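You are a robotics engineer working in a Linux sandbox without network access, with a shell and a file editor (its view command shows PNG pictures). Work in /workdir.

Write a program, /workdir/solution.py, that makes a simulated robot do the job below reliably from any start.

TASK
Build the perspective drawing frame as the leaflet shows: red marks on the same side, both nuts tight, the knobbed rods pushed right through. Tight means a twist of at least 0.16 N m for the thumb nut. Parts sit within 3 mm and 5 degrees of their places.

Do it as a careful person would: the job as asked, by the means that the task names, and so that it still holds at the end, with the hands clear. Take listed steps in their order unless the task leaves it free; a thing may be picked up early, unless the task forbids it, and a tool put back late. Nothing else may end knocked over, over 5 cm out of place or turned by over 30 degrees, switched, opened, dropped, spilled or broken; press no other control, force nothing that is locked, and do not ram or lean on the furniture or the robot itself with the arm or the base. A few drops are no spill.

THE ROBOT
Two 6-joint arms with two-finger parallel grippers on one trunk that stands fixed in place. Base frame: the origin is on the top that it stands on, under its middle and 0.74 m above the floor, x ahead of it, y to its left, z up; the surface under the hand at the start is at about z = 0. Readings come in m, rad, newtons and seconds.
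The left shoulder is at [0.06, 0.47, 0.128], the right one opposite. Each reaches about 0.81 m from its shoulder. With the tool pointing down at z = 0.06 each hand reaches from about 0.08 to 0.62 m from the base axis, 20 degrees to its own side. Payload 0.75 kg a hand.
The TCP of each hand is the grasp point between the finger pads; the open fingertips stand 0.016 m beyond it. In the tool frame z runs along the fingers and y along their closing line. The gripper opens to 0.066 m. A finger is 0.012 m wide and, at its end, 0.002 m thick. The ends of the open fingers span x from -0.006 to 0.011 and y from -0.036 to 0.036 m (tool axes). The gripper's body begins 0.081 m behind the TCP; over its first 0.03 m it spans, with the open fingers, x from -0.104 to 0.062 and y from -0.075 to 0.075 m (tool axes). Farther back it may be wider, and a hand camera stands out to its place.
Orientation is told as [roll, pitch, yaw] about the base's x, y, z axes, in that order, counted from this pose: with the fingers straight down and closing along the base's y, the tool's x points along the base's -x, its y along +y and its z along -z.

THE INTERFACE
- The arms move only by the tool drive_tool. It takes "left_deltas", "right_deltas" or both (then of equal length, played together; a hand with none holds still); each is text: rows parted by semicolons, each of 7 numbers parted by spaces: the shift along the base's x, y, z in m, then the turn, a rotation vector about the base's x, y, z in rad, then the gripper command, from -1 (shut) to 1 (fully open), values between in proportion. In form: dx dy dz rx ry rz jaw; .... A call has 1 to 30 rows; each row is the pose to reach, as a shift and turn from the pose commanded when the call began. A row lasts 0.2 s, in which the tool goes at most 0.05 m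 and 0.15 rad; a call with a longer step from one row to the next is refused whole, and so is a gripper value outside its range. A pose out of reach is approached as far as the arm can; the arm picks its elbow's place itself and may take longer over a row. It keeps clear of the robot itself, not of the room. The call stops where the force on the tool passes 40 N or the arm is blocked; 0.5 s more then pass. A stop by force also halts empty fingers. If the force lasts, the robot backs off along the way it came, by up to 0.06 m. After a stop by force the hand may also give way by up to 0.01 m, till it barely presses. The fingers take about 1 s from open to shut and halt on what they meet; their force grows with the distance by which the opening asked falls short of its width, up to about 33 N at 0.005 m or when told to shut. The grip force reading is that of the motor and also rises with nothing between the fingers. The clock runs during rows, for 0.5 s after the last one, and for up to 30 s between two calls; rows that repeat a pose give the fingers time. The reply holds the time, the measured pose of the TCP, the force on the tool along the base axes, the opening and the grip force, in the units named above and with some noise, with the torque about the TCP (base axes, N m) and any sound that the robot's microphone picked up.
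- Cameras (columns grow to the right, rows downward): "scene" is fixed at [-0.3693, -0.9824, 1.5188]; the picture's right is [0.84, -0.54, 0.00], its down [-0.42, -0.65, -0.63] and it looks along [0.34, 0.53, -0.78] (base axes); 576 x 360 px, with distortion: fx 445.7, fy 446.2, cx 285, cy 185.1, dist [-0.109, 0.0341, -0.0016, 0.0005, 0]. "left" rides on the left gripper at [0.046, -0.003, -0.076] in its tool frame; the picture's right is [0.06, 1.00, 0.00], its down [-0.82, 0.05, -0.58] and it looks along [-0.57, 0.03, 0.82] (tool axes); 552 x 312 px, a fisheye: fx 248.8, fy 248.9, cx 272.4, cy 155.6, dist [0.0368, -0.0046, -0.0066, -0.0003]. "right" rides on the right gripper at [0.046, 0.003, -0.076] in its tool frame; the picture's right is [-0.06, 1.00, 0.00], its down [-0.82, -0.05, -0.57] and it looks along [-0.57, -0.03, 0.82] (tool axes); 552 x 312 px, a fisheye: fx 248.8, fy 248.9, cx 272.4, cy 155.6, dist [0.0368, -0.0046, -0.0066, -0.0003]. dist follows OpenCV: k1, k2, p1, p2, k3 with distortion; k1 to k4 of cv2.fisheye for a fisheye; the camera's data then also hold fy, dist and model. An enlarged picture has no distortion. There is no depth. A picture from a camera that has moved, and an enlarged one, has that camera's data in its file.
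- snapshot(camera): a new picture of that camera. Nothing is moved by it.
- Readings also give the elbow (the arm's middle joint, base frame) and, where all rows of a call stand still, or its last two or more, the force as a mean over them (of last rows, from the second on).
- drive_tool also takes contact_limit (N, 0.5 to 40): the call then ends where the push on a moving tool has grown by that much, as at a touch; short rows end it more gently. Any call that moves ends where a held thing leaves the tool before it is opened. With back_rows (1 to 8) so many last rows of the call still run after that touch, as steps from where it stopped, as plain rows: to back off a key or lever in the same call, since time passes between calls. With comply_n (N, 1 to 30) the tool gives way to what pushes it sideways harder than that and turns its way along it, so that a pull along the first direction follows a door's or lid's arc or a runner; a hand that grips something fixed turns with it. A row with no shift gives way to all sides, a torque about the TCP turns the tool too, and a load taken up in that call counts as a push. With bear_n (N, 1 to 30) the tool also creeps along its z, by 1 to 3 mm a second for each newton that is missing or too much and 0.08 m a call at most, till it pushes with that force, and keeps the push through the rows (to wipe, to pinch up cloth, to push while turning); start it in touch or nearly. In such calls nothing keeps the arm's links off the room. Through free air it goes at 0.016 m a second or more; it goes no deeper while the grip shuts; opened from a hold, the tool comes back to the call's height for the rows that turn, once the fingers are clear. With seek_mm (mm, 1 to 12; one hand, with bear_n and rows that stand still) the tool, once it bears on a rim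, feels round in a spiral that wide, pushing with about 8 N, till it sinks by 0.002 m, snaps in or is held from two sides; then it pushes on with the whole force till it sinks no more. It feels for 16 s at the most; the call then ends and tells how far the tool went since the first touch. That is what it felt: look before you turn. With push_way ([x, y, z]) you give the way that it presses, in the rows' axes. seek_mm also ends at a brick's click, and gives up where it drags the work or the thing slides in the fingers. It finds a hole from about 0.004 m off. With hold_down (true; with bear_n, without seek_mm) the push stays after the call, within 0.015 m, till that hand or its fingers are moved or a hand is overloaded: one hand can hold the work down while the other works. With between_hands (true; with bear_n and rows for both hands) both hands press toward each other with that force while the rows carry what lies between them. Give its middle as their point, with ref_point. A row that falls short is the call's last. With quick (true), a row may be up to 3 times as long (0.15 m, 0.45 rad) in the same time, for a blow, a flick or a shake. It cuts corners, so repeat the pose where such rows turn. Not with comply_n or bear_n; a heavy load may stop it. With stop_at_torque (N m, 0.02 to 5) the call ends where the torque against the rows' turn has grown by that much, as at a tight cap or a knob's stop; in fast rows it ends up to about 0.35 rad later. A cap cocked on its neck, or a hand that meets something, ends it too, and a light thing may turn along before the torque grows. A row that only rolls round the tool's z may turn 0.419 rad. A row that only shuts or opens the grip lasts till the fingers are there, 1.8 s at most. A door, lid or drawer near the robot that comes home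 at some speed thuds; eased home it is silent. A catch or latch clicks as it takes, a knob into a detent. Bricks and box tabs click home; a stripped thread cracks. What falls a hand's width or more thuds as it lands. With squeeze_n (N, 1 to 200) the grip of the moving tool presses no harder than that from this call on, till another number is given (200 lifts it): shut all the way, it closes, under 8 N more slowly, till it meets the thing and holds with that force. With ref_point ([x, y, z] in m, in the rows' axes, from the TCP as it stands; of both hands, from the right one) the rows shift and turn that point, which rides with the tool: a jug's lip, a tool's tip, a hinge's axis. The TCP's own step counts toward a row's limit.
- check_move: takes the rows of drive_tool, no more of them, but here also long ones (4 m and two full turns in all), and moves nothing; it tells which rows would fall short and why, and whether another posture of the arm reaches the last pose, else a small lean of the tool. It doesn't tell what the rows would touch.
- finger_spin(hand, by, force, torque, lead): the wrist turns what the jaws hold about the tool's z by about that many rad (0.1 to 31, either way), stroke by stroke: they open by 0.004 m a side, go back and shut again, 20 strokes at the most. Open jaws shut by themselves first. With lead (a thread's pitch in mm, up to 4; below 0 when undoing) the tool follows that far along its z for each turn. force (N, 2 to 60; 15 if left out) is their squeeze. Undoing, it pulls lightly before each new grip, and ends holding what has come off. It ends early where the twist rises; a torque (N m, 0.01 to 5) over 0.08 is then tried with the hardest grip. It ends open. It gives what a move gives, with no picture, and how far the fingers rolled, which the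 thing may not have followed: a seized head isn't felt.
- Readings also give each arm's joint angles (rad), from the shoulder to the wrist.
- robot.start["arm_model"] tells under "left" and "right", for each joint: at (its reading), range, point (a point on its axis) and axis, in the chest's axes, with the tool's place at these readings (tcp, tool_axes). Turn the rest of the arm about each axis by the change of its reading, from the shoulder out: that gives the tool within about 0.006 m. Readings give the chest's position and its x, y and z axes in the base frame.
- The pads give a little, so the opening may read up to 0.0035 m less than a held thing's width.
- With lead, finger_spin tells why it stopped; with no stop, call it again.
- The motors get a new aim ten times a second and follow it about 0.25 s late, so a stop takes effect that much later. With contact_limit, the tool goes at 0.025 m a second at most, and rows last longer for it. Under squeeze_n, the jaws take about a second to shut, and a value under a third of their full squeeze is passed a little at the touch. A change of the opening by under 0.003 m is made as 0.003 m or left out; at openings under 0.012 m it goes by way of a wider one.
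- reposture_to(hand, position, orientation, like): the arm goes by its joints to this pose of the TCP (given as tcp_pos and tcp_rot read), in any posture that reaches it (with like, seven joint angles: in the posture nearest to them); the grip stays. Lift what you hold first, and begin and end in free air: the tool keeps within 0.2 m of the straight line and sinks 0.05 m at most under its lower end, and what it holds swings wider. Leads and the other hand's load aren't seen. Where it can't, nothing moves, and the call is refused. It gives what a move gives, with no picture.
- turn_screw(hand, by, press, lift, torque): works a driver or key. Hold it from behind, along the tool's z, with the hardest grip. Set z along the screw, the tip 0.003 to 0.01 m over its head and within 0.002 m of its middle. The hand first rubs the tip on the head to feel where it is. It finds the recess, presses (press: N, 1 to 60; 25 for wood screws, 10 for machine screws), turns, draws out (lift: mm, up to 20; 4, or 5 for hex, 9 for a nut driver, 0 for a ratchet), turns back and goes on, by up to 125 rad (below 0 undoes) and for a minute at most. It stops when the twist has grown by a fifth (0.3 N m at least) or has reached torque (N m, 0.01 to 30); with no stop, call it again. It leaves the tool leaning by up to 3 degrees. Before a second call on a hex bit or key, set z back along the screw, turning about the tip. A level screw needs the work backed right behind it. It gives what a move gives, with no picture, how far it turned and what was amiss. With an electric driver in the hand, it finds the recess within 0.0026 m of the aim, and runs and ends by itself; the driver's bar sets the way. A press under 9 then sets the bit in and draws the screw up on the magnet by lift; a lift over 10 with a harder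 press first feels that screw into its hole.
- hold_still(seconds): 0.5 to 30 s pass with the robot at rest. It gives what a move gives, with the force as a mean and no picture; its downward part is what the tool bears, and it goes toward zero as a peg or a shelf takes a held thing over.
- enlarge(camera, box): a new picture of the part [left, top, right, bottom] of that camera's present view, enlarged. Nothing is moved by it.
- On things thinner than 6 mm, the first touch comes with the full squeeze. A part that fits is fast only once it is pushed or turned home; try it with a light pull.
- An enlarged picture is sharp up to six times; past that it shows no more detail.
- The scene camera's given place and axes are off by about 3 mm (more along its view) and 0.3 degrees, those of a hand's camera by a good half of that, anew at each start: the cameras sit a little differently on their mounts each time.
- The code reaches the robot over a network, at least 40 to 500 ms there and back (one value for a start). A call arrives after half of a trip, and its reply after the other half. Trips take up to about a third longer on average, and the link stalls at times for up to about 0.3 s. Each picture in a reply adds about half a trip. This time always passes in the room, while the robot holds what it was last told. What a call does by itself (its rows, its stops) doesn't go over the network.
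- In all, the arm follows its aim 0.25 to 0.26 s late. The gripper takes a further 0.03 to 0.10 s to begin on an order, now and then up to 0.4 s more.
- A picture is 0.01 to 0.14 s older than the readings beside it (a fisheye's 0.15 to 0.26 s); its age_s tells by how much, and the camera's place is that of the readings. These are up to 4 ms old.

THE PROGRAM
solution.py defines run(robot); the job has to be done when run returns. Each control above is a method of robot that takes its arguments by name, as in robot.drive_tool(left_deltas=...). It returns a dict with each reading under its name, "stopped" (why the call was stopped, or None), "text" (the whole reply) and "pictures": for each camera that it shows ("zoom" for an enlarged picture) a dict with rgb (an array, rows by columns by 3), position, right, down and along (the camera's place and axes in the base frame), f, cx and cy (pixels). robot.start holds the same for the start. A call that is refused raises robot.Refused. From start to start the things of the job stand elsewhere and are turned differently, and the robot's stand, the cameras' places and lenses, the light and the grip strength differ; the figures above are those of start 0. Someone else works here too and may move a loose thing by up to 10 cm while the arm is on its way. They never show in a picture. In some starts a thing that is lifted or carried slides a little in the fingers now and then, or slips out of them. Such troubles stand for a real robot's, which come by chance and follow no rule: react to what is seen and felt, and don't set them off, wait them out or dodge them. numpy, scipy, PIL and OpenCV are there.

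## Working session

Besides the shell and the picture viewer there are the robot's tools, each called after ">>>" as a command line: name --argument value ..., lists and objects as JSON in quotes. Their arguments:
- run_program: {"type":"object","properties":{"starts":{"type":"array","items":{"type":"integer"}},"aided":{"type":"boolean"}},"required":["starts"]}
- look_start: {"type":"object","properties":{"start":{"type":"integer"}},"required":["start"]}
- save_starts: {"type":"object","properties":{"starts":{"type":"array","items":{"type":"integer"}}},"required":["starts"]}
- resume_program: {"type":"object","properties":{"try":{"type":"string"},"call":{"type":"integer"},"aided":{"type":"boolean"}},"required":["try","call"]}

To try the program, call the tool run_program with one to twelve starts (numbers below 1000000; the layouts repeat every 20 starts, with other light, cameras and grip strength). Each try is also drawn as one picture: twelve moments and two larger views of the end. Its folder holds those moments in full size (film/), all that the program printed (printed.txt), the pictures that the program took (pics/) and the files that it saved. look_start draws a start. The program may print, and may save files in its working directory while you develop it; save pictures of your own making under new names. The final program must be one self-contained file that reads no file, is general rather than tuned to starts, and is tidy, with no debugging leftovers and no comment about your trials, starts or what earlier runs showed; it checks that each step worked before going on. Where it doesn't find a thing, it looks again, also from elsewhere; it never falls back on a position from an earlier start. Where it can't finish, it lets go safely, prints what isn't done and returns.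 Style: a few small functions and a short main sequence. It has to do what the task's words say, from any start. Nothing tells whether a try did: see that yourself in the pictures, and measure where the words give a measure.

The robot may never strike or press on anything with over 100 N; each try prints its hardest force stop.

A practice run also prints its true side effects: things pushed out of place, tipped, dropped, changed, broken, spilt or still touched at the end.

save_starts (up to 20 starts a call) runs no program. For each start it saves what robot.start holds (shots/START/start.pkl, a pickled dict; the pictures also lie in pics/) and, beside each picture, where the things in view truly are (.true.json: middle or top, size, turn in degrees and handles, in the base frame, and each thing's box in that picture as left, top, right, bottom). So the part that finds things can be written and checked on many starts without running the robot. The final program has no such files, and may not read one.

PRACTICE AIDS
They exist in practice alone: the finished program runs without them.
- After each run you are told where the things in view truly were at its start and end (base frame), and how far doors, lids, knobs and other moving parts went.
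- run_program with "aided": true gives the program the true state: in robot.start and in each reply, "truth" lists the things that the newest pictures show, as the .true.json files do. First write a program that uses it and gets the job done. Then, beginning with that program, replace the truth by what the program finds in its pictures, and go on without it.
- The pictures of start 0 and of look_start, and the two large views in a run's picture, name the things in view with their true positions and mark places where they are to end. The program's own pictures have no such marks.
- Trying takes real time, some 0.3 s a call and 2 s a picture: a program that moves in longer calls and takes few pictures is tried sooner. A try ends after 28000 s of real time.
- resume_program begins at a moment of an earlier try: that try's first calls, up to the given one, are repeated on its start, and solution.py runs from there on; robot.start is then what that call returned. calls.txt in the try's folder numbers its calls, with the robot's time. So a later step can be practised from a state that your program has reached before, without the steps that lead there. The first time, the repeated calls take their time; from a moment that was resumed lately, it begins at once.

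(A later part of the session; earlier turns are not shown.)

```bash
cd /workdir; cat src/e_vision.py
```

```text
# ---------------------------------------------------------------- pictures

TABLE = ((-0.05, -0.62), (0.78, 0.62))


def camera_pose(picture):
    u, _, vt = np.linalg.svd(np.column_stack([picture[k] for k in ("right", "down", "along")]))
    return pose(u @ vt, picture["position"])


class View:
    """An enlarged picture (free of distortion), and the state of the hand whose camera took it."""

    def __init__(self, picture, camera):
        self.camera, self.joints, self.jaws = camera, camera.parent.q, camera.parent.shape
        self.f, self.mid = picture["f"], np.array([picture["cx"], picture["cy"]])
        self.rgb = np.asarray(picture["rgb"])
        self.size = np.array(self.rgb.shape[1::-1])
        self.tone = tones(cv2.GaussianBlur(self.rgb.astype(np.float32), (0, 0), 0.8))
        self.maps = {}

    def recall(self):
        """Set the model of the hand as it stood when the picture was taken."""
        self.camera.parent.read(self.joints)
        self.camera.parent.shape = self.jaws

    @property
    def eye(self):
        return self.camera.world[:3, 3]

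    def project(self, points):
        q = apply(inv(self.camera.world), points)
        return q[..., :2] / np.maximum(q[..., 2:], 1e-4) * self.f + self.mid

    def inside(self, pixels, margin=2):
        return ((pixels > margin) & (pixels < self.size - 1 - margin)).all(-1)

    def edge_maps(self, blur):
        """For eight slants, at half size: how near an edge of that slant is, within blur pixels."""
        if not self.maps:
            tone = cv2.GaussianBlur(self.tone, (0, 0), 0.8)
            gx, gy = (cv2.Sobel(tone, cv2.CV_32F, 1 - k, k, scale=0.25) for k in (0, 1))
            xx, xy, yy = (gx * gx).sum(-1), (gx * gy).sum(-1), (gy * gy).sum(-1)
            size, slant = np.hypot(xx - yy, 2 * xy) ** 0.5, np.arctan2(2 * xy, xx - yy)
            size = np.maximum(size - cv2.blur(size, (9, 9)) - 0.012, 0)
            self.maps[0] = [(255 * size / (size + 0.03) * np.clip(3 * np.cos(slant - k * math.pi / 4) - 1.8, 0, 1))
                            .astype(np.uint8) for k in range(8)]
        if blur not in self.maps:
            disc = cv2.getStructuringElement(cv2.MORPH_ELLIPSE, (blur // 2 * 2 + 1,) * 2)
            self.maps[blur] = np.array([cv2.GaussianBlur(cv2.dilate(m, disc), (0, 0), 0.4 * blur)[::2, ::2]
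                                        for m in self.maps[0]])
        return self.maps[blur] / np.float32(255)


def tones(rgb):
    """Brightness and two colour axes, on a scale where shade matters little."""
    r, g, b = np.moveaxis(np.log(rgb + 14), -1, 0)
    return np.stack([(r + g + b) / 3, 2.0 * (r - g), 1.2 * (g - b)], -1).astype(np.float32)


def sample(image, pixels):
    shape = pixels.shape[:-1]
    maps = pixels.reshape(shape[0], -1, 2).astype(np.float32)
    return cv2.remap(image, maps, None, cv2.INTER_LINEAR, borderMode=cv2.BORDER_REPLICATE).reshape(*shape, -1)


def along_lines(lines, count):
    """Points spread along lines, each with its tangent and dark side; and the line of each."""
    index = np.repeat(np.arange(len(lines)), count)
    part = (np.arange(len(index)) - np.repeat(np.cumsum(count) - count, count) + 0.5) / count[index]
    a, b = lines[index, :3], lines[index, 3:6]
    return np.column_stack([a + (b - a) * part[:, None], unit(b - a), lines[index, 12:]]), index


def edge_points(view, body, others, spacing=5.0):
    """Points on the body's visible edges: place, tangent and dark side in its own axes, and weight."""
    T = body.world
    eye = apply(inv(T), view.eye)
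    lines = body.shape.edges(eye)
    span = np.linalg.norm(view.project(apply(T, lines[:, :3])) - view.project(apply(T, lines[:, 3:6])), axis=1)
    count = np.clip(np.round(span / spacing), 1, 60).astype(int)
    table, index = along_lines(lines, count)
    table = np.column_stack([table, np.minimum(span / count / spacing, 1)[index]])
    table = table[view.inside(view.project(apply(T, table[:, :3])))]
    table = table[~body.shape.hides(eye, table[:, :3], -0.15 * MM)]
    for other in others:
        if other is not body and len(table):
            back = inv(other.world)
            near = table[:, :3] + unit(eye - table[:, :3]) * 2 * MM
            table = table[~other.shape.hides(apply(back, view.eye), apply(back @ T, near), 0.3 * MM)]
    return table


def image_edges(view, body, table):
    """World points, pixels, picture normals and signs toward the dark side of edge points."""
    T = body.world
    points = apply(T, table[:, :3])
    pixels = view.project(points)
    along = unit(view.project(apply(T, table[:, :3] + 1e-4 * table[:, 3:6])) - pixels)
    normal = along[:, ::-1] * (1, -1)
    dark = np.sign(((view.project(apply(T, table[:, :3] + 1e-4 * table[:, 6:9])) - pixels) * normal).sum(1))
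    return points, pixels, normal, dark * table[:, 6:9].any(1)


def edge_strength(view, pixels, normal, dark, reach):
    """How much the picture changes across each edge point, for shifts along its normal."""
    steps = np.arange(-reach - 2, reach + 3)
    line = pixels[:, None] + normal[:, None] * steps[None, :, None]
    along = (normal[:, ::-1] * (-1, 1))[:, None]
    tone = sum(sample(view.tone, line + along * k) for k in (-1.5, 0, 1.5)) / 3
    change = tone[:, 2:] - tone[:, :-2]
    light = np.exp(tone[..., 0])
    light = (light[:, 2:] - light[:, :-2]) / cv2.blur(light, (7, 1))[:, 1:-1]
    strength = np.sqrt(light ** 2 + (change[..., 1:] ** 2).sum(-1))
    return np.where(light * dark[:, None] > 0, 0, strength)


def nearest_edges(strength, spread):
    """Offset and weight of the likeliest edge on each line of strengths."""
    left, mid, right = strength[:, :-2], strength[:, 1:-1], strength[:, 2:]
    reach = mid.shape[1] // 2
    exact = np.arange(-reach, reach + 1) + np.clip(0.5 * (right - left) / np.maximum(2 * mid - left - right, 1e-6), -0.5, 0.5)
    worth = np.where((mid >= left) & (mid > right) & (mid > 0.04), mid / (mid + 0.1), 0)
    best = np.argmax(worth * np.exp(-0.5 * (exact / spread) ** 2), 1)
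    rows = np.arange(len(mid))
    return exact[rows, best], worth[rows, best]


def pixel_rates(view, body, points, free):
    """How the pixels of the body's points move as each free body shifts and turns in its own axes."""
    C = view.camera.world
    q = apply(inv(C), points)
    pull = (C[:3, :2].T[None] - (q[:, :2] / q[:, 2:])[:, :, None] * C[:3, 2]) * (view.f / q[:, 2])[:, None, None]
    blocks = []
    for other in free:
        T = other.world
        sign = (other in body.chain()) - (other in view.camera.chain())
        blocks += [sign * pull @ T[:3, :3], sign * np.cross((points - T[:3, 3])[:, None], pull) @ T[:3, :3]]
    return np.concatenate(blocks, -1)


def slants(normal):
    return np.round(np.arctan2(normal[..., 1], normal[..., 0]) / math.pi * 8).astype(int) % 8


def best_apart(draws, scores, scale, count):
    """The best of the draws, no two of them within one step of the scale."""
    order, best = draws[np.argsort(-scores)[:20 * count]], []
    while len(order) and len(best) < count:
        best.append(order[0])
        order = order[np.linalg.norm((order - order[0]) / scale, axis=1) > 1]
    return np.array(best)


# ---------------------------------------------------------------- searching a picture for a shape

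def template(shape, rest, count=64):
    """Points along the edges that a resting shape shows from above and around: place, tangent and two faces of each."""
    found = []
    for eye in apply(inv(rest), [(0, 0, 5), (3, 3, 5), (3, -3, 5), (-3, 3, 5), (-3, -3, 5)]):
        lines = shape.edges(eye)
        length = np.linalg.norm(np.cross(lines[:, 3:6] - lines[:, :3], unit(eye)), axis=1) * np.where(lines[:, 12:].any(1), 2, 1)
        table, index = along_lines(lines, np.round(length / length.sum() * 600).astype(int))
        found.append(np.c_[table[:, :6], lines[index, 6:12]][~shape.hides(eye, table[:, :3], -0.15 * MM)])
    found = np.vstack(found)
    found = found[np.linspace(0, len(found) - 1, count).astype(int)].reshape(-1, 4, 3) @ rest[:3, :3].T
    found[:, 0] += rest[:3, 3]
    return found


def open_maps(view, blur, covers):
    """Edge maps that count for half where known things cover the picture, and are neutral at its rim."""
    maps = view.edge_maps(blur)
    cover = np.zeros(maps.shape[1:], np.uint8)
    for points in covers.corners:
        if apply(inv(view.camera.world), points)[:, 2].min() > 0.004:
            cv2.fillConvexPoly(cover, cv2.convexHull(np.round(view.project(points) / 2).astype(np.int32)), 1)
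    maps[:, cover > 0] = 0.04 + maps[:, cover > 0] / 2
    maps[:, [0, -1]] = maps[:, :, [0, -1]] = 0.12
    return maps


def edge_scores(view, maps, edges, spots):
    """The mean of the edge maps along those edges that face the camera, for each spot (x, y, yaw)."""
    back, scores = inv(view.camera.world), []
    for part in np.array_split(spots, len(spots) // 1000 + 1):
        c, s, none = np.cos(part[:, 2]), np.sin(part[:, 2]), np.zeros(len(part))
        R = back[:3, :3] @ np.array([[c, -s, none], [s, c, none], [none, none, none + 1]]).transpose(2, 0, 1)
        q, tangent, *faces = (R.astype(np.float32) @ vectors for vectors in edges.transpose(1, 2, 0).astype(np.float32))
        q += apply(back, part * (1, 1, 0))[:, :, None]
        xy = q[:, :2] / np.maximum(q[:, 2:], 0.01)
        along = tangent[:, :2] - xy * tangent[:, 2:]
        u, v = (np.clip((xy[:, k] * view.f + view.mid[k]) / 2, 0, maps.shape[2 - k] - 1).astype(np.int32) for k in (0, 1))
        slant = np.round(np.arctan2(-along[:, 0], along[:, 1]) * (8 / math.pi)).astype(np.int32) & 7
        weight = np.hypot(along[:, 0], along[:, 1]) * (np.minimum(*((q * face).sum(1) for face in faces)) < 0)
        scores.append((maps[slant, v, u] * weight).sum(1) / (weight.sum(1) + 1))
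    return np.concatenate(scores)


def sightings(view, shape, rest, covers, yaws, count=3):
    """The likeliest poses, with scores, at which the shape rests in the picture."""
    edges = template(shape, rest)
    points = edges[:, 0]
    radius = np.linalg.norm(points[:, :2], axis=1).max()
    pixel = (view.eye[2] - points[:, 2].mean()) / view.f
    blurs = (20, 14, 8) if radius > 60 * pixel else (8, 5, 3)
    scale, rng = np.array([1, 1, 1 / radius]) * pixel, np.random.default_rng(0)
    step = 0.8 * blurs[0] * scale
    grid = np.mgrid[TABLE[0][0]:TABLE[1][0]:step[0], TABLE[0][1]:TABLE[1][1]:step[1]].reshape(2, -1).T
    grid = grid[view.inside(view.project(np.c_[grid, np.full(len(grid), points[:, 2].mean())]), -0.3 * radius / pixel)]
    grid = grid[~covers.hides(view.eye, np.c_[grid, np.full(len(grid), points[:, 2].min() + 2 * MM)], 0)]
    spots = np.array([np.c_[grid, np.full(len(grid), yaw)] for yaw in np.arange(*yaws, step[2])]).reshape(-1, 3)
    if not len(spots):
        return []
    for blur in blurs + blurs[-1:]:
        maps = open_maps(view, blur, covers)
        scores = edge_scores(view, maps, edges[::3 if blur == blurs[0] else 1], spots)
        best = best_apart(spots, scores, 1.2 * blur * scale, 100)
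        spots = np.repeat(best, 30, 0)
        spots += rng.normal(size=spots.shape) * 0.35 * blur * scale * (np.arange(len(spots)) % 30 > 0)[:, None]
    best = best_apart(best, edge_scores(view, maps, edges, best), np.array([0.4 * radius, 0.4 * radius, 0.8]), count)
    return [(score, flat(*spot) @ rest) for score, spot in zip(edge_scores(view, maps, edges, best), best)]


# ---------------------------------------------------------------- fitting a shape to a picture

def spread(shift_mm, turn_deg):
    """A pose covariance from the spreads along and about a body's own axes."""
    return np.diag(np.maximum(np.r_[np.broadcast_to(shift_mm, 3) * MM, np.broadcast_to(turn_deg, 3) * DEG], 1e-5) ** 2)


class Fit:
    """Moves the free bodies, within their joint covariance, till the body's edges meet the picture's."""

    def __init__(self, view, body, free, cov, others):
        self.view, self.body, self.free, self.others = view, body, free, others
        self.first = [b.T for b in free]
        self.cov, self.prior = cov, np.linalg.inv(cov)
        self.seen, self.share = 0.0, 0.0

    def place(self, poses):
        for body, T in zip(self.free, poses):
            body.T = T

    def nudge(self, change):
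        self.place([b.T @ twist(d) for b, d in zip(self.free, change.reshape(-1, 6))])

    def gone(self):
        return np.concatenate([gap(np.eye(4), inv(T) @ b.T) for T, b in zip(self.first, self.free)])

    def refine(self, reaches):
        for step, reach in enumerate(reaches):
            if step % 2 == 0:
                table = edge_points(self.view, self.body, self.others)
            if not len(table):
                self.seen, self.share = 0.0, 0.0
                break
            points, pixels, normal, dark = image_edges(self.view, self.body, table)
            offset, worth = nearest_edges(edge_strength(self.view, pixels, normal, dark, reach), 0.6 * reach)
            weight = table[:, 9] * np.where(dark != 0, 2.0, 1.0)
            self.seen = weight.sum()
            close = np.clip(0.3 * MM * self.view.f / np.linalg.norm(points - self.view.eye, axis=1), 1.3, 2.4)
            self.share = weight[(worth > 0) & (np.abs(offset) < close)].sum() / max(self.seen, 12)
            J = (pixel_rates(self.view, self.body, points, self.free) * normal[:, :, None]).sum(1)
            gone, change = self.gone(), np.zeros(len(self.prior))
            for scale in (0.6 * reach, 0.35 * reach, 0.25 * reach):
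                w = worth * weight / (1 + ((offset - J @ change) / max(scale, 0.6)) ** 2) ** 2 / max(0.5 * reach, 1.5) ** 2
                self.cov = np.linalg.inv(J.T @ (J * w[:, None]) + self.prior)
                change = self.cov @ (J.T @ (w * offset) - self.prior @ gone)
            self.nudge(change)
        return self

    def guesses(self, count):
        """Changes of the free poses, drawn from their covariance, under which many edges meet edges."""
        table = edge_points(self.view, self.body, self.others, 9.0)
        if len(table) < 4:
            return []
        points, pixels, normal, dark = image_edges(self.view, self.body, table)
        slant, weight = slants(normal), table[:, 9] * np.where(dark != 0, 3.0, 1.0)
        root = np.linalg.cholesky(np.linalg.inv(self.prior))
        effect = pixel_rates(self.view, self.body, points, self.free).reshape(-1, len(root)) @ root
        _, gain, ways = np.linalg.svd(effect / math.sqrt(len(table)), full_matrices=False)
        if gain[0] < 2.0:
            return []
        gain, ways, rng = gain[:6] + 1e-9, ways[:6], np.random.default_rng(0)
        draws = rng.normal(size=(3000, 6)) * 1.3 * np.clip(gain / 4, 0, 1)
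        for blur in [b for b in (14, 8, 5) if b < gain[0]] + [3, 2]:
            maps = self.view.edge_maps(blur)
            at = pixels + (draws @ ways @ effect.T).reshape(len(draws), -1, 2)
            at = np.clip(at / 2, 0, np.array(maps.shape[:0:-1]) - 1).astype(int)
            scores = maps[slant, at[..., 1], at[..., 0]] @ weight / weight.sum() - 0.004 * (draws ** 2).sum(1)
            best = best_apart(draws, scores, max(0.8 * blur, 3) / gain, 30)
            draws = np.repeat(best, 50, 0)
            jitter = rng.normal(size=draws.shape) * np.minimum(0.45 * blur / gain, 0.6) * np.clip(gain / 2, 0, 1)
            draws = draws + jitter * (np.arange(len(draws)) % 50 > 0)[:, None]
        return list(best[:count] @ ways @ root.T)

    def search(self, count=3):
        """Refine from the present poses and from a few good guesses, and keep the best."""
        results = []
        for change in [np.zeros(len(self.prior))] + self.guesses(count):
            self.place(self.first)
            self.nudge(change)
            gone = self.refine((7, 5, 3, 2)).gone()
            results.append((self.share - 0.002 * gone @ self.prior @ gone, [b.T for b in self.free]))
        self.place(max(results, key=lambda r: r[0])[1])
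        return self.refine((3, 2, 2))


def swing_to_tip(view, rod, pivot):
    """Swing a rod that points away from the camera about a pivot, till its tip is where its colour ends in the picture."""
    along = np.linspace(0.06, -0.06, 400)
    line = apply(rod.world, along[:, None] * Z)
    colour = sample(view.tone, view.project(line)[:, None])[:, 0] * (0.3, 1, 1)
    unlike = np.linalg.norm(colour - np.median(colour[:80], axis=0), axis=1)
    level = np.median(unlike[-120:]) / 2
    if level > 0.06 and view.inside(view.project(line[[0, -1]])).all():
        ray = unit(line[np.argmax(np.cumsum(np.sign(level - unlike)))] - view.eye)
        axis, rim = rod.world[:3, 2], apply(rod.world, 5 * MM * Z)
        rim = rim + 2.5 * MM * unit(np.cross(axis, np.cross(view.eye - rim, axis)))
        R = swing(rim - pivot, view.eye + ray * ((rim - view.eye) @ ray) - pivot)
        rod.T = inv(rod.parent.world) @ pose(R, pivot - R @ pivot) @ rod.world


class Belief:
    """The joint covariance of all that pictures can correct: the bodies' poses and the arms' errors."""

    def __init__(self):
        self.cov, self.slots = np.zeros((0, 0)), {}

    def reset(self, body, cov):
        if body not in self.slots:
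            self.slots[body] = slice(len(self.cov), len(self.cov) + len(cov))
            self.cov = block_diag(self.cov, cov)
        slot = self.slots[body]
        self.cov[slot], self.cov[:, slot] = 0, 0
        self.cov[slot, slot] = cov

    def loosen(self, body, cov):
        self.cov[self.slots[body], self.slots[body]] += cov

    def rates(self, free):
        rates = np.zeros((6 * len(free), len(self.cov)))
        for k, body in enumerate(free):
            rates[6 * k:6 * k + 6, self.slots[body]] = body.rates()
        return rates

    def fit(self, view, body, others, least):
        """Fit the body to the picture, and take the result in if at least this share of its edges is found."""
        free = [b for b in dict.fromkeys(view.camera.chain() + body.chain()) if b in self.slots]
        rates = self.rates(free)
        prior = rates @ self.cov @ rates.T + block_diag(*[b.jitter for b in free])
        fit = Fit(view, body, free, prior, others).search()
        gone, fit.result = fit.gone(), inv(view.camera.world) @ body.world
        fit.place(fit.first)
        if fit.share >= least:
            gain = self.cov @ rates.T @ fit.prior
            self.cov = self.cov - gain @ (prior - fit.cov) @ gain.T
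            self.cov = (self.cov + self.cov.T) / 2
            for thing, slot in self.slots.items():
                thing.correct(gain[slot] @ gone)
        return fit
```

```bash
cd /workdir; cat src/h_world.py src/i_carry.py
```

```text
# ---------------------------------------------------------------- finding things and getting about

SURVEY = ((0.12, 0.25, 70, 0), (0.20, 0.10, 30, 0), (0.38, 0.20, 10, 10), (0.42, 0.40, 0, 5), (0.22, 0.45, 0, -5))
SECOND_SURVEY = ((0.15, 0.33, 110, 0), (0.27, 0.14, 70, 10), (0.40, 0.28, -30, 12), (0.36, 0.50, 50, 0), (0.30, 0.33, -40, 0))
PARK, HIGH = (0.20, 0.42, 0, 0), 0.29
SIGHT_LINE = rot(-Y * 18 * DEG) @ Z
FROM_ABOVE = [(-0.2, 0, 1), (-0.6, 0, 1), (-0.4, 0.5, 1), (-0.4, -0.5, 1), (0.2, 0.4, 1), (0.2, -0.4, 1)]
FACING_THE_ROBOT = (-120 * DEG, -60 * DEG)
ON_TOP = spread((6, 6, 0), (0, 0, 4))
SLACK = {"upright": spread((0.5, 0.5, 0.3), (0.3, 0.3, 1)), "rod": spread((0.5, 0.5, 0.3), (2.5, 2.5, 0)),
         "peep sight": spread((0.7, 0.7, 0.3), (2, 2, 2)), "knobbed rod": spread((0.4, 0.7, 3), (0.3, 0.1, 0))}


def overhead(side, x, y, yaw, tilt):
    """A hand pose above all things on the table, mirrored for the right arm."""
    return pose(rot(Z * SIDE[side] * yaw * DEG) @ rot(-Y * tilt * DEG) @ DOWN, (x, -SIDE[side] * y, HIGH))


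def in_axes(T, cov):
    """A pose covariance given about some frame, in the axes of a body that stands at T in that frame."""
    R = T[:3, :3].T
    carry = np.block([[R, R @ np.cross(np.eye(3), T[:3, 3]).T], [np.zeros((3, 3)), R]])
    return carry @ cov @ carry.T


class Thing(Body):
    """A thing on the table."""

    def __init__(self, name, T=None, parent=None):
        self.kind = KINDS[name]
        super().__init__(name, self.kind.shape, T, parent)
        self.seat, self.origin = None, None

    @property
    def built(self):
        return self.seat is not None

    def yaws(self, rest):
        """The range of turns on the table that covers all the ways in which it can look."""
        return FACING_THE_ROBOT if self.name == "leaflet" else (0, 2 * math.pi / (len(self.kind.twins) if rest[2, 2] > 0.9 else 1))

    @property
    def middle(self):
        return apply(self.world, self.shape.skin.mean(0))


class World:
    """The arms, and what is known of the things before them."""

    def __init__(self, robot):
        self.robot, self.belief, self.things, self.in_work = robot, Belief(), [], None
        self.arms = [Arm(robot, side, self.belief) for side in SIDE]
        self.trunk = Body("robot", robot_shape())

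    def named(self, name):
        return [thing for thing in self.things if thing.name == name]

    def other(self, arm):
        return self.arms[arm is self.arms[0]]

    def obstacles(self, without=None):
        return [self.trunk] + [thing for thing in self.things if without not in thing.chain()]

    def travel(self, arm, T):
        """Take the hand to a pose along a free way."""
        tool = merged([arm.hand] + [arm.held] * bool(arm.held), inv(arm.hand.T))
        tool.add(hand_shape(round(arm.jaw / MM)), np.eye(4))
        room, ends = Room(arm.side, self.obstacles(arm.held) + [self.other(arm).hand]), (arm.hand.true_q, arm.joints_for(T))
        path = room.route(tool, *ends, 0.15) or room.route(tool, *ends, 0.02)
        if not path:
            raise Trouble(f"the {arm.side} arm finds no free way")
        rows = []
        for a, b in zip(path, path[1:]):
            count = int(max(sweep(a, b) / 0.03, np.abs(b - a).max() / 0.13)) + 1
            rows += [a + (b - a) * share for share in np.r_[np.arange(1, count), count - 0.3, count] / count]
        arm.go(rows)

    def park(self, arm):
        T = overhead(arm.side, *PARK)
        if norm(gap(arm.hand.T, T)[:3]) > 0.03:
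            self.travel(arm, T)

    def fit(self, view, body, least=0.6):
        view.recall()
        return self.belief.fit(view, body, self.things + [view.camera.parent], least)

    def look(self, arm, point, half_angle, bodies):
        """Correct the bodies' poses from a new picture; tells for each whether it was found."""
        view = arm.picture(point, half_angle)
        return [self.fit(view, body).share >= 0.6 for body in bodies]

    def confirm(self, arm, thing, point, half_angle):
        """Correct the poses of a thing and of what it stands in; it has to be found."""
        chain = thing.chain()[::-1]
        self.belief.loosen(chain[0], in_axes(pose(chain[0].T[:3, :3]), spread((1, 1, 0), (0, 0, 0.4))))
        if not self.look(arm, point, half_angle, chain)[-1]:
            raise Trouble(f"the {thing.name} is not where it was")

    def now(self):
        """Set the models of the hands back to the present, after work on older pictures."""
        for arm in self.arms:
            arm.update(arm.reply)

    def survey(self, stations):
        """Pictures of the whole table from both hands."""
        views = []
        for arm in self.arms:
            self.park(self.other(arm))
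            for station in stations:
                self.travel(arm, overhead(arm.side, *station))
                views.append(arm.picture(apply(arm.hand.T, 0.3 * Z), 0.6))
                self.fit(views[-1], arm.hand, 0.7)
                if station is stations[1]:
                    views += [arm.picture((0.55, 0, 0.1), 0.7), arm.picture((0.5, 0, 0), 0.4)]
        return views

    def look_from(self, point, sides, distance, half_angle):
        """A picture of the point from one of these sides, by whichever hand gets there with ease."""
        turns = [(side, swing(SIGHT_LINE, -side) @ rot(SIGHT_LINE * a * DEG)) for side in unit(sides) for a in range(0, 360, 15)]
        poses = np.array([pose(R, point + side * distance - R @ LENS) for side, R in turns])
        options = [(cost, arm, T) for arm in self.arms for cost, T in zip(strain(arm.side, poses), poses) if cost < np.inf]
        for _, arm, T in sorted(options, key=lambda option: option[0]):
            if Room(arm.side, self.obstacles()).clearance(hand_shape(66), arm.joints_for(T)) >= ROOMY:
                self.park(self.other(arm))
                arm.jaw = OPEN
                self.travel(arm, T)
                return arm.picture(point, half_angle)
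        raise Trouble("no place is found to look from")

    def take_in(self, thing, views):
        """Correct the pose of a thing from all the pictures."""
        for view in views:
            self.fit(view, thing, 0.7)
        self.now()


class Search:
    """Looks for a thing, with all that it carries, in a set of pictures."""

    def __init__(self, world, thing, views, load=()):
        self.world, self.thing, self.views = world, thing, views
        self.known = [other for other in world.things if thing not in other.chain()]
        family = [thing, *load] + [other for other in world.things if thing in other.chain()[1:]]
        self.shape, self.taken = merged(family, inv(thing.world)), merged(self.known + [world.trunk])

    def support(self, view, T):
        """How well a picture bears out that the thing stands about there, and the pose that fits it best."""
        view.recall()
        model, doubt = Body("model", self.shape, T), in_axes(pose(T[:3, :3]), ON_TOP) + spread(1, 0.5)
        fit = Fit(view, model, [model], doubt, self.known + [view.camera.parent]).search()
        self.world.now()
        return fit.seen * (fit.share - 0.65), model.T

    def sightings(self, rests):
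        """Views and poses worth a closer fit: first the best of each picture, then the second best, and so on."""
        seen = []
        for view in self.views:
            view.recall()
            covers = merged(self.known + [view.camera.parent])
            spots = [spot for rest in rests for spot in sightings(view, self.shape, rest, covers, self.thing.yaws(rest))]
            seen += [(rank, -score, view, T) for rank, (score, T) in enumerate(sorted(spots, key=lambda s: -s[0]))]
        return [(view, T) for _, _, view, T in sorted(seen, key=lambda s: s[:2])]

    def same(self, A, B):
        return any(np.abs(apply(A @ twin, self.shape.skin) - apply(B, self.shape.skin)).max() < 0.012 for twin in self.thing.kind.twins)

    def stays(self):
        """Whether the pictures show the thing about where it was."""
        if sum(self.support(view, self.thing.world)[0] - 0.5 for view in self.views) < 0:
            return False
        self.world.belief.loosen(self.thing, in_axes(pose(self.thing.world[:3, :3]), spread((3, 3, 0), (0, 0, 1))))
        self.world.take_in(self.thing, self.views)
        return True

    def vacant(self, T):
        middle = apply(T, [self.thing.shape.skin.mean(0)])
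        return self.taken.distance(middle, 0.01) > 0 and self.taken.apart(self.thing.shape, T, 0) > -0.004

    def candidates(self, rests):
        """Poses that the pictures agree on, best first, each with its score and its best view."""
        found = []
        for count, (view, T) in enumerate(self.sightings(rests)):
            if not any(self.same(T, other) for _, _, other in found):
                score, T = self.support(view, T)
                if score > 2 and self.vacant(T):
                    found.append((score + sum(max(self.support(v, T)[0], -5) for v in self.views if v is not view), view, T))
            if count >= len(self.views) and any(score > 15 for score, _, _ in found):
                break
        note('   found', self.thing.name, [(round(f[0]), f1(f[2][:3, 3])) for f in found])
        return sorted(found, key=lambda f: -f[0])

    def closer(self, T):
        """A closer picture of the thing, if it stands at this pose."""
        middle = apply(T, self.shape.skin.mean(0))
        sides = [side for side in FROM_ABOVE if not self.taken.hides(middle + 0.3 * unit(side), middle + [0.008 * Z], 0.005)]
        return self.world.look_from(middle, sides or FROM_ABOVE, 0.28, 0.3)

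    def finds(self, rests):
        """Place the thing where the pictures show it to rest; a faint sighting has to stand a closer look."""
        for score, view, T in self.candidates(rests)[:4]:
            if score < 60:
                view = self.closer(T)
                close, T = self.support(view, T)
                note('closer', self.thing.name, f1(T[:3, 3]), round(close))
                score = close + np.clip(score, 0, 16)
            if score > 10:
                rest = max(rests, key=lambda rest: rest[2, :3] @ T[2, :3] - abs(rest[2, 3] - T[2, 3]))
                self.thing.T, self.thing.parent = flat(*T[:2, 3], yaw_of(T @ inv(rest))) @ rest, None
                self.world.belief.reset(self.thing, in_axes(pose(self.thing.T[:3, :3]), ON_TOP))
                self.world.take_in(self.thing, dict.fromkeys([view] + self.views))
                return True
        return False


def find_all(world):
    """Look over the table till every thing of the job is found."""
    missing, views = ["board", "stand", "rest", "rail", "leaflet", "nut", "nut", "post"], []
    for arm in world.arms:
        arm.rise(HIGH)
    for stations in (SURVEY, SECOND_SURVEY):
        views += world.survey(stations)
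        for name in list(missing):
            thing = Thing(name)
            load = [Thing(kind, T, thing) for kind, T in STOCK.get(name, [])]
            if Search(world, thing, views, load).finds(thing.kind.rests):
                missing.remove(name)
                world.things += [thing, *load]
                for part in load:
                    world.belief.reset(part, SLACK[part.name])
        if not missing:
            return
    if missing != ["leaflet"]:
        raise Trouble("not found: " + ", ".join(missing))


# ---------------------------------------------------------------- choosing how to carry a part

BACK, LIFT, HOVER = 0.055, 0.04, 0.03
GAPE = 0.018
FINGERTIP = np.array([(-1.1, 0, 16.1), (8.9, 0, 16.1)]) * MM
Carry = collections.namedtuple("Carry", "cost arm hold goal")
Relay = collections.namedtuple("Relay", "cost carry parent pose")


def strain(side, T):
    """A cost for hand poses that grows as joints near their limits."""
    margin = leeway(joint_angles(side, T))
    return np.where(margin.min(-1) > 0.07, (np.maximum(1 - margin / 0.45, 0) ** 2).sum(-1), np.inf)


def station_poses(T, out):
    """Where the hand passes as it comes to grip at T, or lets go there, and as it carries the part along out."""
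    drawn = [T + np.pad(out[..., None] * share, [(0, 0)] * (out.ndim - 1) + [(0, 1), (3, 0)]) for share in (0.5, 1)]
    return [T, T @ shift(-Z * BACK / 2), T @ shift(-Z * BACK)] + drawn


def open_hand(hold):
    return hand_shape(round(min(hold.width + GAPE, OPEN) / MM))


def station_cost(room, hold, T, out):
    """A cost that grows as the hand comes closer to things; endless where it would touch them."""
    least = ROOMY
    for P in station_poses(T, out):
        least = min(least, room.clearance(open_hand(hold), joint_angles(room.side, P)))
        if least < 0.002:
            return np.inf
    return 4 * max(1 - least / 0.012, 0) ** 2


def off_the_top(hold, part, T):
    """The hold, raised where need be to keep the fingertips off the top on which the part rests."""
    floor = 0 if part.parent else apply(T, part.shape.skin)[:, 2].min()
    lack = floor + 0.0025 - apply(T @ hold.pose, FINGERTIP)[:, 2].min()
    return Hold(inv(T) @ shift(Z * lack) @ T @ hold.pose, hold.width, hold.cost + lack / 0.008) if 0 < lack < 0.009 else hold


def plan_carry(world, part, start, goals, depth=0, arms=None, ways=None, planned=()):
    """The best arm, hold and goal for taking the part from start (None: it is held) to one of the goal poses."""
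    ways, goals = ways or part.kind.holds, np.array(goals)
    ways = ways if start is None else [off_the_top(hold, part, start) for hold in ways]
    grips, outs = np.array([hold.pose for hold in ways]), goals[:, :3, 2] * (depth + HOVER) if depth else np.tile(Z * LIFT, (len(goals), 1))
    best = Carry(np.inf, None, None, None)
    for arm in arms or world.arms:
        room = Room(arm.side, [*world.obstacles(part), *planned])
        costs = np.array([hold.cost for hold in ways]) + sum(strain(arm.side, P) for P in station_poses(goals[:, None] @ grips, outs[:, None])) / 2
        if start is not None:
            costs = costs + sum(strain(arm.side, P) for P in station_poses(start @ grips, Z * LIFT)) / 3

        @functools.cache
        def taking(k):
            fits = part.shape.apart(open_hand(ways[k]), ways[k].pose, ROOMY) > 0.003
            return 0 if start is None else station_cost(room, ways[k], start @ grips[k], Z * LIFT) if fits else np.inf

        for g, k in zip(*np.unravel_index(np.argsort(costs, None), costs.shape)):
            if costs[g, k] >= best.cost - 0.1:
                break
            if costs[g, k] + taking(k) < best.cost:
                cost = costs[g, k] + taking(k) + station_cost(room, ways[k], goals[g] @ grips[k], outs[g])
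                best = Carry(cost, arm, ways[k], g) if cost < best.cost else best
    return best


def rest_of(part):
    """The way in which the part rests on a flat top."""
    return max(part.kind.rests, key=lambda rest: rest[2, :3] @ part.world[2, :3])


def free_spots(world, part, rests, near, keep_off=()):
    """Poses, spot by spot and ever sparser away from near, at which the part can rest on the table or the board's slab."""
    board = world.named("board")[0]
    others = merged([world.trunk, *keep_off] + [t for t in world.things if part not in t.chain() and t is not board])
    rests = [shift(-apply(rest, part.shape.skin.mean(0)) * (1, 1, 0)) @ rest for rest in rests]
    grid, found = np.mgrid[0.07:0.5:0.02, -0.5:0.5:0.025].reshape(2, -1).T, []
    for x, y in sorted(grid, key=lambda p: norm(p - near[:2])):
        if any(norm(p - (x, y)) < 0.001 * len(found) for p in found):
            continue
        spots = []
        for rest, spin in itertools.product(rests, spins(8)):
            T = flat(x, y, 0) @ spin @ rest
            skin = apply(inv(board.world) @ T, part.shape.skin) / MM
            on_slab = (np.abs(skin[:, :2] - (0, -30)) < (112, 62)).all() and np.linalg.norm(skin[:, :2] - (0, -75), axis=1).min() > 12
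            T = shift(Z * 25 * MM * on_slab) @ T
            if not any(np.allclose(T, spot @ twin) for spot in spots for twin in part.kind.twins):
                if min(others.apart(part.shape, T, 0.03), 0.03 if on_slab else board.shape.apart(part.shape, inv(board.world) @ T, 0.03)) >= 0.03:
                    spots.append(T)
        if spots:
            found.append(np.array([x, y]))
            yield spots


def places(world, part):
    """Where the part can be left for a new grip: the stand and one of its free holes, or None and a pose on a flat top."""
    stand = world.named("stand")[0]
    for name, T in STAND_HOLES:
        if name == part.name and not any(t.parent is stand and norm(gap(t.T, T)[:3]) < 0.01 for t in world.things):
            yield stand, T
    for spots in free_spots(world, part, part.kind.rests, np.array([0.2, 0.0])):
        yield from ((None, spot) for spot in spots)


def plan_relay(world, part, goals, depth, ways):
    """How to carry the part to a place from which it can be taken on to its goal, be it by way of further places."""
    best, found = Relay(np.inf, None, None, None), 0
    for _ in range(3):
        onward = []
        for parent, T in places(world, part):
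            spot = parent.world @ T if parent else T
            cost = plan_carry(world, part, spot, goals, depth, ways=ways).cost
            if cost < best.cost:
                onward.append(spot)
                there = plan_carry(world, part, part.world, spot @ part.kind.twins)
                found += bool(there.arm)
                if cost + there.cost < best.cost:
                    best = Relay(cost + there.cost, there, parent, T @ part.kind.twins[there.goal])
            if found >= 6:
                break
        if found or not onward:
            break
        goals, depth, ways = np.concatenate([spot @ part.kind.twins for spot in onward[::len(onward) // 16 + 1]]), 0, None
    return best
```

```bash
cd /workdir; cat src/a_geom.py src/g_room.py; cat dev/trace.py
```

```text
import collections
import contextlib
import functools
import itertools
import math

import cv2
import numpy as np
from scipy.linalg import block_diag
from scipy.optimize import least_squares
from scipy.spatial import ConvexHull
from scipy.spatial.transform import Rotation

MM = 0.001
DEG = math.pi / 180
X, Y, Z = np.eye(3)


# ---------------------------------------------------------------- geometry

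def unit(v):
    v = np.asarray(v, float)
    return v / (np.linalg.norm(v, axis=-1, keepdims=True) + 1e-12)


def norm(v):
    return float(np.linalg.norm(v))


def rot(v):
    return cv2.Rodrigues(np.asarray(v, float))[0]


def rotvec(R):
    return Rotation.from_matrix(R).as_rotvec()


def pose(R=None, p=(0, 0, 0)):
    T = np.eye(4)
    if R is not None:
        T[:3, :3] = R
    T[:3, 3] = p
    return T


def shift(p):
    return pose(None, p)


def turn(v):
    return pose(rot(v))


def twist(d):
    return pose(rot(d[3:]), d[:3])


def inv(T):
    return pose(T[:3, :3].T, -T[:3, :3].T @ T[:3, 3])


def apply(T, P):
    return np.asarray(P, float) @ T[:3, :3].T + T[:3, 3]


def wrap(a):
    return (a + math.pi) % (2 * math.pi) - math.pi


def yaw_of(T):
    return math.atan2(T[1, 0], T[0, 0])


def flat(x, y, yaw, z=0.0):
    return pose(rot(Z * yaw), (x, y, z))


def angle(a, b):
    return math.atan2(norm(np.cross(a, b)), float(np.dot(a, b)))


def swing(a, b):
    """The shortest turn that takes direction a to direction b."""
    return rot(unit(np.cross(a, b)) * angle(a, b))


def gap(A, B):
    """Shift and rotation vector, in base axes, that take pose A to pose B."""
    return np.r_[B[:3, 3] - A[:3, 3], rotvec(B[:3, :3] @ A[:3, :3].T)]


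def moved(A, d):
    return pose(rot(d[3:]) @ A[:3, :3], A[:3, 3] + d[:3])


# ---------------------------------------------------------------- keeping clear

ROOMY = 0.022
SWEEP = np.array([0.5, 0.5, 0.45, 0.25, 0.3, 0.15])
WANDER = np.array([0.25, 0.3, 0.35, 0.2, 0.3, 0.4])


def merged(bodies, frame=np.eye(4)):
    shape = Shape()
    for body in bodies:
        shape.add(body.shape, frame @ body.world)
    return shape


def sweep(a, b):
    """About how far the hand goes between two sets of joint angles."""
    return norm((b - a) * SWEEP)


def path_length(path):
    return sum(map(sweep, path, path[1:]))


class Room:
    """What an arm has to keep clear of."""

    def __init__(self, side, bodies):
        self.side, self.shape = side, merged(bodies)

    def clearance(self, tool, q):
        T, joints, _ = arm_frames(self.side, q)
        forearm = self.shape.distance(np.linspace(joints[2], joints[3], 8), ROOMY + 0.04) - 0.04
        return self.shape.apart(tool, T, min(forearm, (tool.skin @ T[2, :3]).min() + T[2, 3]))

    def waypoints(self, start, goal, rng):
        """Joint angles worth passing: above and behind both ends, then ever farther from the straight way."""
        for height, end in itertools.product((0.03, 0.06, 0.1, 0.15), (start, goal)):
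            T = arm_frames(self.side, end)[0]
            yield from joint_angles(self.side, np.array([shift(Z * height) @ T, T @ shift(-Z * height)]))
        for count in range(1000):
            yield start + (goal - start) * rng.uniform(-0.1, 1.1) + rng.normal(size=6) * WANDER * rng.uniform(0.2, 1 + count / 400)

    def route(self, tool, start, goal, ramp):
        """Joint angles to pass on the way. The hand keeps farther off things, by ramp, the farther it is from both ends."""
        ends = [(q, self.clearance(tool, q) - 0.002) for q in (start, goal)]

        def free(q):
            return self.clearance(tool, q) >= min([ROOMY - 0.002] + [c + ramp * max(sweep(q, end) - 0.02, 0) for end, c in ends])

        def open_leg(a, b):
            return all(free(q) for q in rng.permutation(np.linspace(a, b, int(sweep(a, b) / 0.008) + 3)[1:-1]))

        def link(paths, q):
            nearest = sorted((path + [q] for path in paths), key=path_length)
            return next((path for path in nearest[:3] + nearest[3::len(nearest) // 4 + 1] if open_leg(*path[-2:])), None)

        rng, trees, found = np.random.default_rng(0), ([[start]], [[goal]]), []
        if open_leg(start, goal):
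            return [start, goal]
        for q in self.waypoints(start, goal, rng):
            if within_limits(q, 0.08) and free(q):
                links = [link(paths, q) for paths in trees]
                for paths, path in zip(trees, links):
                    paths += [path] if path else []
                found += [links[0] + links[1][-2::-1]] if all(links) else []
            if len(found) >= 6:
                break
        return min(found, key=lambda path: path_length(path) + 0.05 * len(path), default=None)

# ---- development tracing
import traceback, os
TR=open('trace.txt','w'); ST=dict(n=0,L=None,view=None,drawn=[],t0=time.process_time())
def note(*a):
    print(f"[{len(ST['L'].log)-1} {ST['L'].last['time']:.0f}s]",*a,file=TR,flush=True)
def f1(v,k=1e3): return '('+' '.join(f'{x*k:.1f}' for x in v)+')'
def d6(d): return f1(d[:3])+f1(d[3:],1/DEG)
def overlay():
    v=ST['view']
    if v is None: return
    im=np.ascontiguousarray((255*(v.rgb[...,::-1]/255)**0.75).astype(np.uint8))
    for px,good in ST['drawn']:
        for p,g in zip(px,good): cv2.circle(im,(int(round(p[0])),int(round(p[1]))),0 if g else 1,(0,255,0) if g else (0,0,255),-1)
    cv2.putText(im,str(v.call),(4,18),0,0.6,(0,255,255),2); cv2.imwrite(f'o{v.call:04d}.jpg',im,[1,88]); ST['view']=None; ST['drawn']=[]
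_pic=Arm.picture
def pic_(self,point,half):
    overlay(); v=_pic(self,point,half); v.call=len(ST['L'].log)-1; ST['view']=v; return v
Arm.picture=pic_
_bfit=Belief.fit
def bfit_(self,view,body,others,least):
    before=inv(view.camera.world)@body.world; f=_bfit(self,view,body,others,least)
    c=body.shape.skin.mean(0); d=np.r_[view.camera.world[:3,:3]@(apply(f.result,c)-apply(before,c)),view.camera.world[:3,:3]@gap(before,f.result)[3:]]
    if f.seen>0 or view is ST['view']: note(f'   fit@{view.call} {body.name} {f.share:.2f}x{f.seen:.0f} moved {d6(d)}','' if f.share>=least else 'REJECTED')
    if view is ST['view']:
        b=Body('b',body.shape,view.camera.world@f.result); t=edge_points(view,b,[o for o in others if o is not body])
        if len(t):
            _,px,n,dk=image_edges(view,b,t); off,w=nearest_edges(edge_strength(view,px,n,dk,2),1.2); ST['drawn'].append((px,(w>0)&(np.abs(off)<1.5)))
    return f
Belief.fit=bfit_
Fitting.off=property(lambda s:apply(inv(s.goal)@s.part.world,s.tip)-s.tip)
_res=Arm.resume
def res_(self):
    a=self.reply; _res(self); note('   resume',self.side[0],d6(gap(read_pose(a,self.side),read_pose(self.reply,self.side))),'REFUSED' if a is self.reply else '','OUT OF REACH' if 'out of reach' in a['text'] else '')
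Arm.resume=res_
_lsq=least_squares
def least_squares(*a,**k):
    r=_lsq(*a,**k)
    if norm(r.fun)>0.001: note('   limit',f1(r.fun[:3]),f1(r.fun[3:],20/DEG),r.active_mask)
    return r
_follow=Arm.follow
def follow_(self,joints,push=None,**o):
    r=_follow(self,joints,push,**o); T=arm_frames(self.side,joints[-1])[0]
    note(f'   {self.side[0]} n{len(joints)} to {f1(T[:3,3])} miss {d6(gap(T,self.hand.T))} F{f1(self.force,1)} op {self.opening*1e3:.1f}','sag('+' '.join(f'{v*1e3:.0f}' for v in self.sag)+')' if push is None else 'push',r or ''); return r
Arm.follow=follow_
def traced(owner,name,show=lambda *a,**k:'',after=lambda r,*a,**k:None):
    f=getattr(owner,name) if owner else globals()[name]
    def g(*a,**k):
        s=show(*a,**k)
        if s is not None: note(name,s)
        try: r=f(*a,**k)
        except Trouble as e: note('TROUBLE in',name,e); raise
        s=after(r,*a,**k)
        if s is not None: note(name,'->',s)
        return r
    setattr(owner,name,g) if owner else globals().__setitem__(name,g)
def where(t): return f'{t.name} {f1(t.middle)} yaw {yaw_of(t.world)/DEG:.1f} z {f1(t.world[:3,2],1)}'
def tilt_(h): return round(math.copysign(angle(h.pose[:3,2],-Z),-h.pose[2,0])/DEG)
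traced(None,'fetch',lambda w,p,c:f'{where(p)} by {c.arm.side} tilt {tilt_(c.hold)} w {c.hold.width*1e3:.0f} cost {c.cost:.1f} cpu {time.process_time()-ST["t0"]:.0f}',lambda r,w,p,c:f'opening {c.arm.opening*1e3:.1f}')
traced(None,'put_down',lambda w,a,g:f1(g[:3,3]))
traced(None,'push_board',lambda w,b,s:f'{s.side} {f1(s.track[0][:2])} {s.track[0][2]/DEG:.0f} to {f1(s.track[-1][:2])} {s.track[-1][2]/DEG:.0f} at {f1(s.spot[:3,3])} pusher {[np.allclose(p,s.pusher) for p in PUSHERS].index(True)} cpu {time.process_time()-ST["t0"]:.0f}',lambda r,w,b,s:f'{f1(b.T[:2,3])} {yaw_of(b.T)/DEG:.0f}')
traced(None,'install',lambda w,n,*a,**k:dump(w) or '===== '+n,lambda r,*a,**k:'done')
traced(Search,'finds',lambda *a,**k:None,lambda r,s,*a,**k:where(s.thing) if r else f'{s.thing.name} NOT FOUND')
traced(None,'recover',lambda w,keep:f'keep={keep}')
traced(None,'bring_board',lambda w:dump(w) or '=====')
traced(None,'true_up',lambda w:dump(w) or '=====')
traced(None,'push_home',lambda w,p,*a:p.name)
traced(Search,'stays',lambda *a:None,lambda r,s:None if r else s.thing.name+' GONE')
traced(Fitting,'line_up',lambda f,*a:None,lambda r,f,*a:f1(f.off))
traced(Fitting,'enter',lambda f,*a:None,lambda r,f,m:f'{m*1e3:.0f} {r} {f1(f.off)}')
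traced(Fitting,'wiggle',lambda f,*a:f'{a} at {f1(f.off)}')
traced(Fitting,'press_home',lambda f,*a:None,lambda r,f:f'{r} {f1(f.off)}')
_stt=swing_to_tip
def swing_to_tip(view,rod,pivot):
    a=rod.world; _stt(view,rod,pivot); note('   tip swung',f1(rod.world[:3,3]-a[:3,3]))
_thrust=Arm.thrust
def thrust_(self,T,back,end,*a):
    _thrust(self,T,back,end,*a)
    if self.held:
        p=self.held; tip=Z*p.shape.skin[:,2].min(); note('peck',p.name,f1(apply(inv(end@p.T)@p.world,tip)-tip))
Arm.thrust=thrust_
traced(Fitting,'look',lambda *a:None,lambda r,f,*a:f'{r} off {f1(f.off)}{f1(gap(np.eye(4),inv(f.goal)@f.part.world)[3:],1/DEG)}')
import io, base64, zlib, sys
class _P(pickle.Pickler):
    def persistent_id(s,o):
        if o is ST['L']: return ('robot',)
        if isinstance(o,type) and o.__name__ in globals() and globals()[o.__name__] is o: return ('class',o.__name__)
        if isinstance(o,Kind): return ('kind',next(n for n,k in KINDS.items() if k is o))
        if isinstance(o,Shape): return ('shape',next((n for n,k in KINDS.items() if k.shape is o),None))
        if isinstance(o,dict) and 'pictures' in o: return ('reply',)
class _U(pickle.Unpickler):
    def persistent_load(s,p):
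        return {'robot':lambda:ST['L'],'class':lambda:globals()[p[1]],'kind':lambda:KINDS[p[1]],'shape':lambda:KINDS[p[1]].shape if p[1] else robot_shape(),'reply':lambda:ST['L'].start}[p[0]]()
def dump(w):
    if ST['L'].log[-1][0]!='drive_tool': w.arms[0].grip(w.arms[0].jaw)
    b=io.BytesIO(); _P(b).dump((w,LENS_DATA,ST['L'].base+len(ST['L'].log)-1)); open(f"state{ST['L'].base+len(ST['L'].log)-1:04d}.b64",'wb').write(base64.b64encode(zlib.compress(b.getvalue())))
STATE=None
def old_state(w):
    w.in_work=getattr(w,'in_work',None)
    for a in w.arms: a.sag_doubt=getattr(a,'sag_doubt',1.0)
    for step in itertools.islice(steps(w),sum(t.__dict__.get('built',0) for t in w.things)):
        min((t for t in w.named(step[0]) if t.__dict__.get('built')),key=lambda t:norm(t.T[:3,3]-step[1].pose[:3,3])).seat=step[1]
def main(L): _run(L)
def resumed(w): build(w); persist(w,true_up); withdraw(w)
_run=run
def run(robot):
    global LENS_DATA
    L=ST['L']=Log(robot); L.base=0
    try:
        if STATE:
            w,LENS_DATA,L.base=_U(io.BytesIO(zlib.decompress(base64.b64decode(STATE[min(STATE,key=lambda t:abs(t-robot.start['time']))])))).load()
            L.start={**robot.start,'pictures':{k:{**v,'rgb':np.zeros((312,552,3))} for k,v in LENS_DATA.items()}}; [setattr(t,'seat',t.__dict__.get('seat')) for t in w.things]; old_state(w); w.now()
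            try: resumed(w)
            except Trouble as t: print('Not done:',t)
        else:
            LENS_DATA={s:{k:v for k,v in robot.start['pictures'][s].items() if k!='rgb'} for s in SIDE}; main(L)
    except Exception: traceback.print_exc(); traceback.print_exc(file=TR)
    finally: overlay(); L.save(); note('cpu',time.process_time()-ST['t0']); TR.close()
```

```bash
cd /workdir; cat dev/tr.sh; cat dev/tru2.py; grep -n "===== \|TROUBLE" runs/033_start304/trace.txt | cut -c1-120; grep -n "===== \|TROUBLE" runs/033_start308/trace.txt | cut -c1-120
```

```text
#!/bin/bash
# tr.sh run from to [nofit]
awk -v a=$2 -v b=$3 '{n=substr($1,2)+0; if(n>=a&&n<=b)print}' /workdir/runs/$1*/trace.txt | cut -c1-${W:-190}
"""tru2.py run names from to: truth in the board's frame after every call"""
import sys,pickle,glob,numpy as np
L=pickle.load(open(glob.glob(f'/workdir/runs/{sys.argv[1]}*')[0]+'/log.pkl','rb')); B=None; last=None
for k,(n,kw,d) in enumerate(L):
    tr=d.get('truth') or []
    for t in tr:
        if 'board' in t['name']: B=t
    if int(sys.argv[3])<=k<=int(sys.argv[4]):
        c,s=np.cos(np.radians(B['yaw'])),np.sin(np.radians(B['yaw'])); out=[]
        for t in tr:
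            if any(w in t['name'] for w in sys.argv[2].split(',')):
                p=(np.array(t['centre'])-[*B['centre'][:2],0])*1e3; q=(c*p[0]+s*p[1],-s*p[0]+c*p[1],p[2])
                if abs(q[0])<300 and abs(q[1])<150: out.append(f"{t['name'].split()[0][:3]}({q[0]:.0f} {q[1]:.0f} {q[2]:.0f} t{t['tilt']} y{t['yaw']-B['yaw']:.0f})")
        line=f"{B['centre'][:2]} {B['yaw']} "+' '.join(out)
        if out and line!=last: print(k,n[0],line)
        last=line
181:[96 288s] install ===== upright
261:[138 384s] install ===== upright
303:[160 430s] install ===== rod
358:[185 487s] install ===== rod
412:[209 540s] install ===== rod
465:[232 591s] install ===== rail
513:[258 652s] install ===== nut
620:[353 869s] install ===== nut
762:[485 1182s] install ===== knobbed rod
846:[515 1248s] install ===== knobbed rod
928:[543 1304s] install ===== post
978:[567 1359s] install ===== peep sight
196:[113 420s] install ===== upright
234:[135 474s] install ===== upright
276:[156 514s] install ===== rod
329:[178 559s] install ===== rod
382:[200 602s] install ===== rod
434:[222 647s] install ===== rail
502:[254 718s] install ===== nut
604:[345 918s] install ===== nut
742:[473 1214s] install ===== knobbed rod
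836:[506 1283s] install ===== knobbed rod
919:[535 1340s] install ===== post
1037:[579 1438s] install ===== peep sight
```

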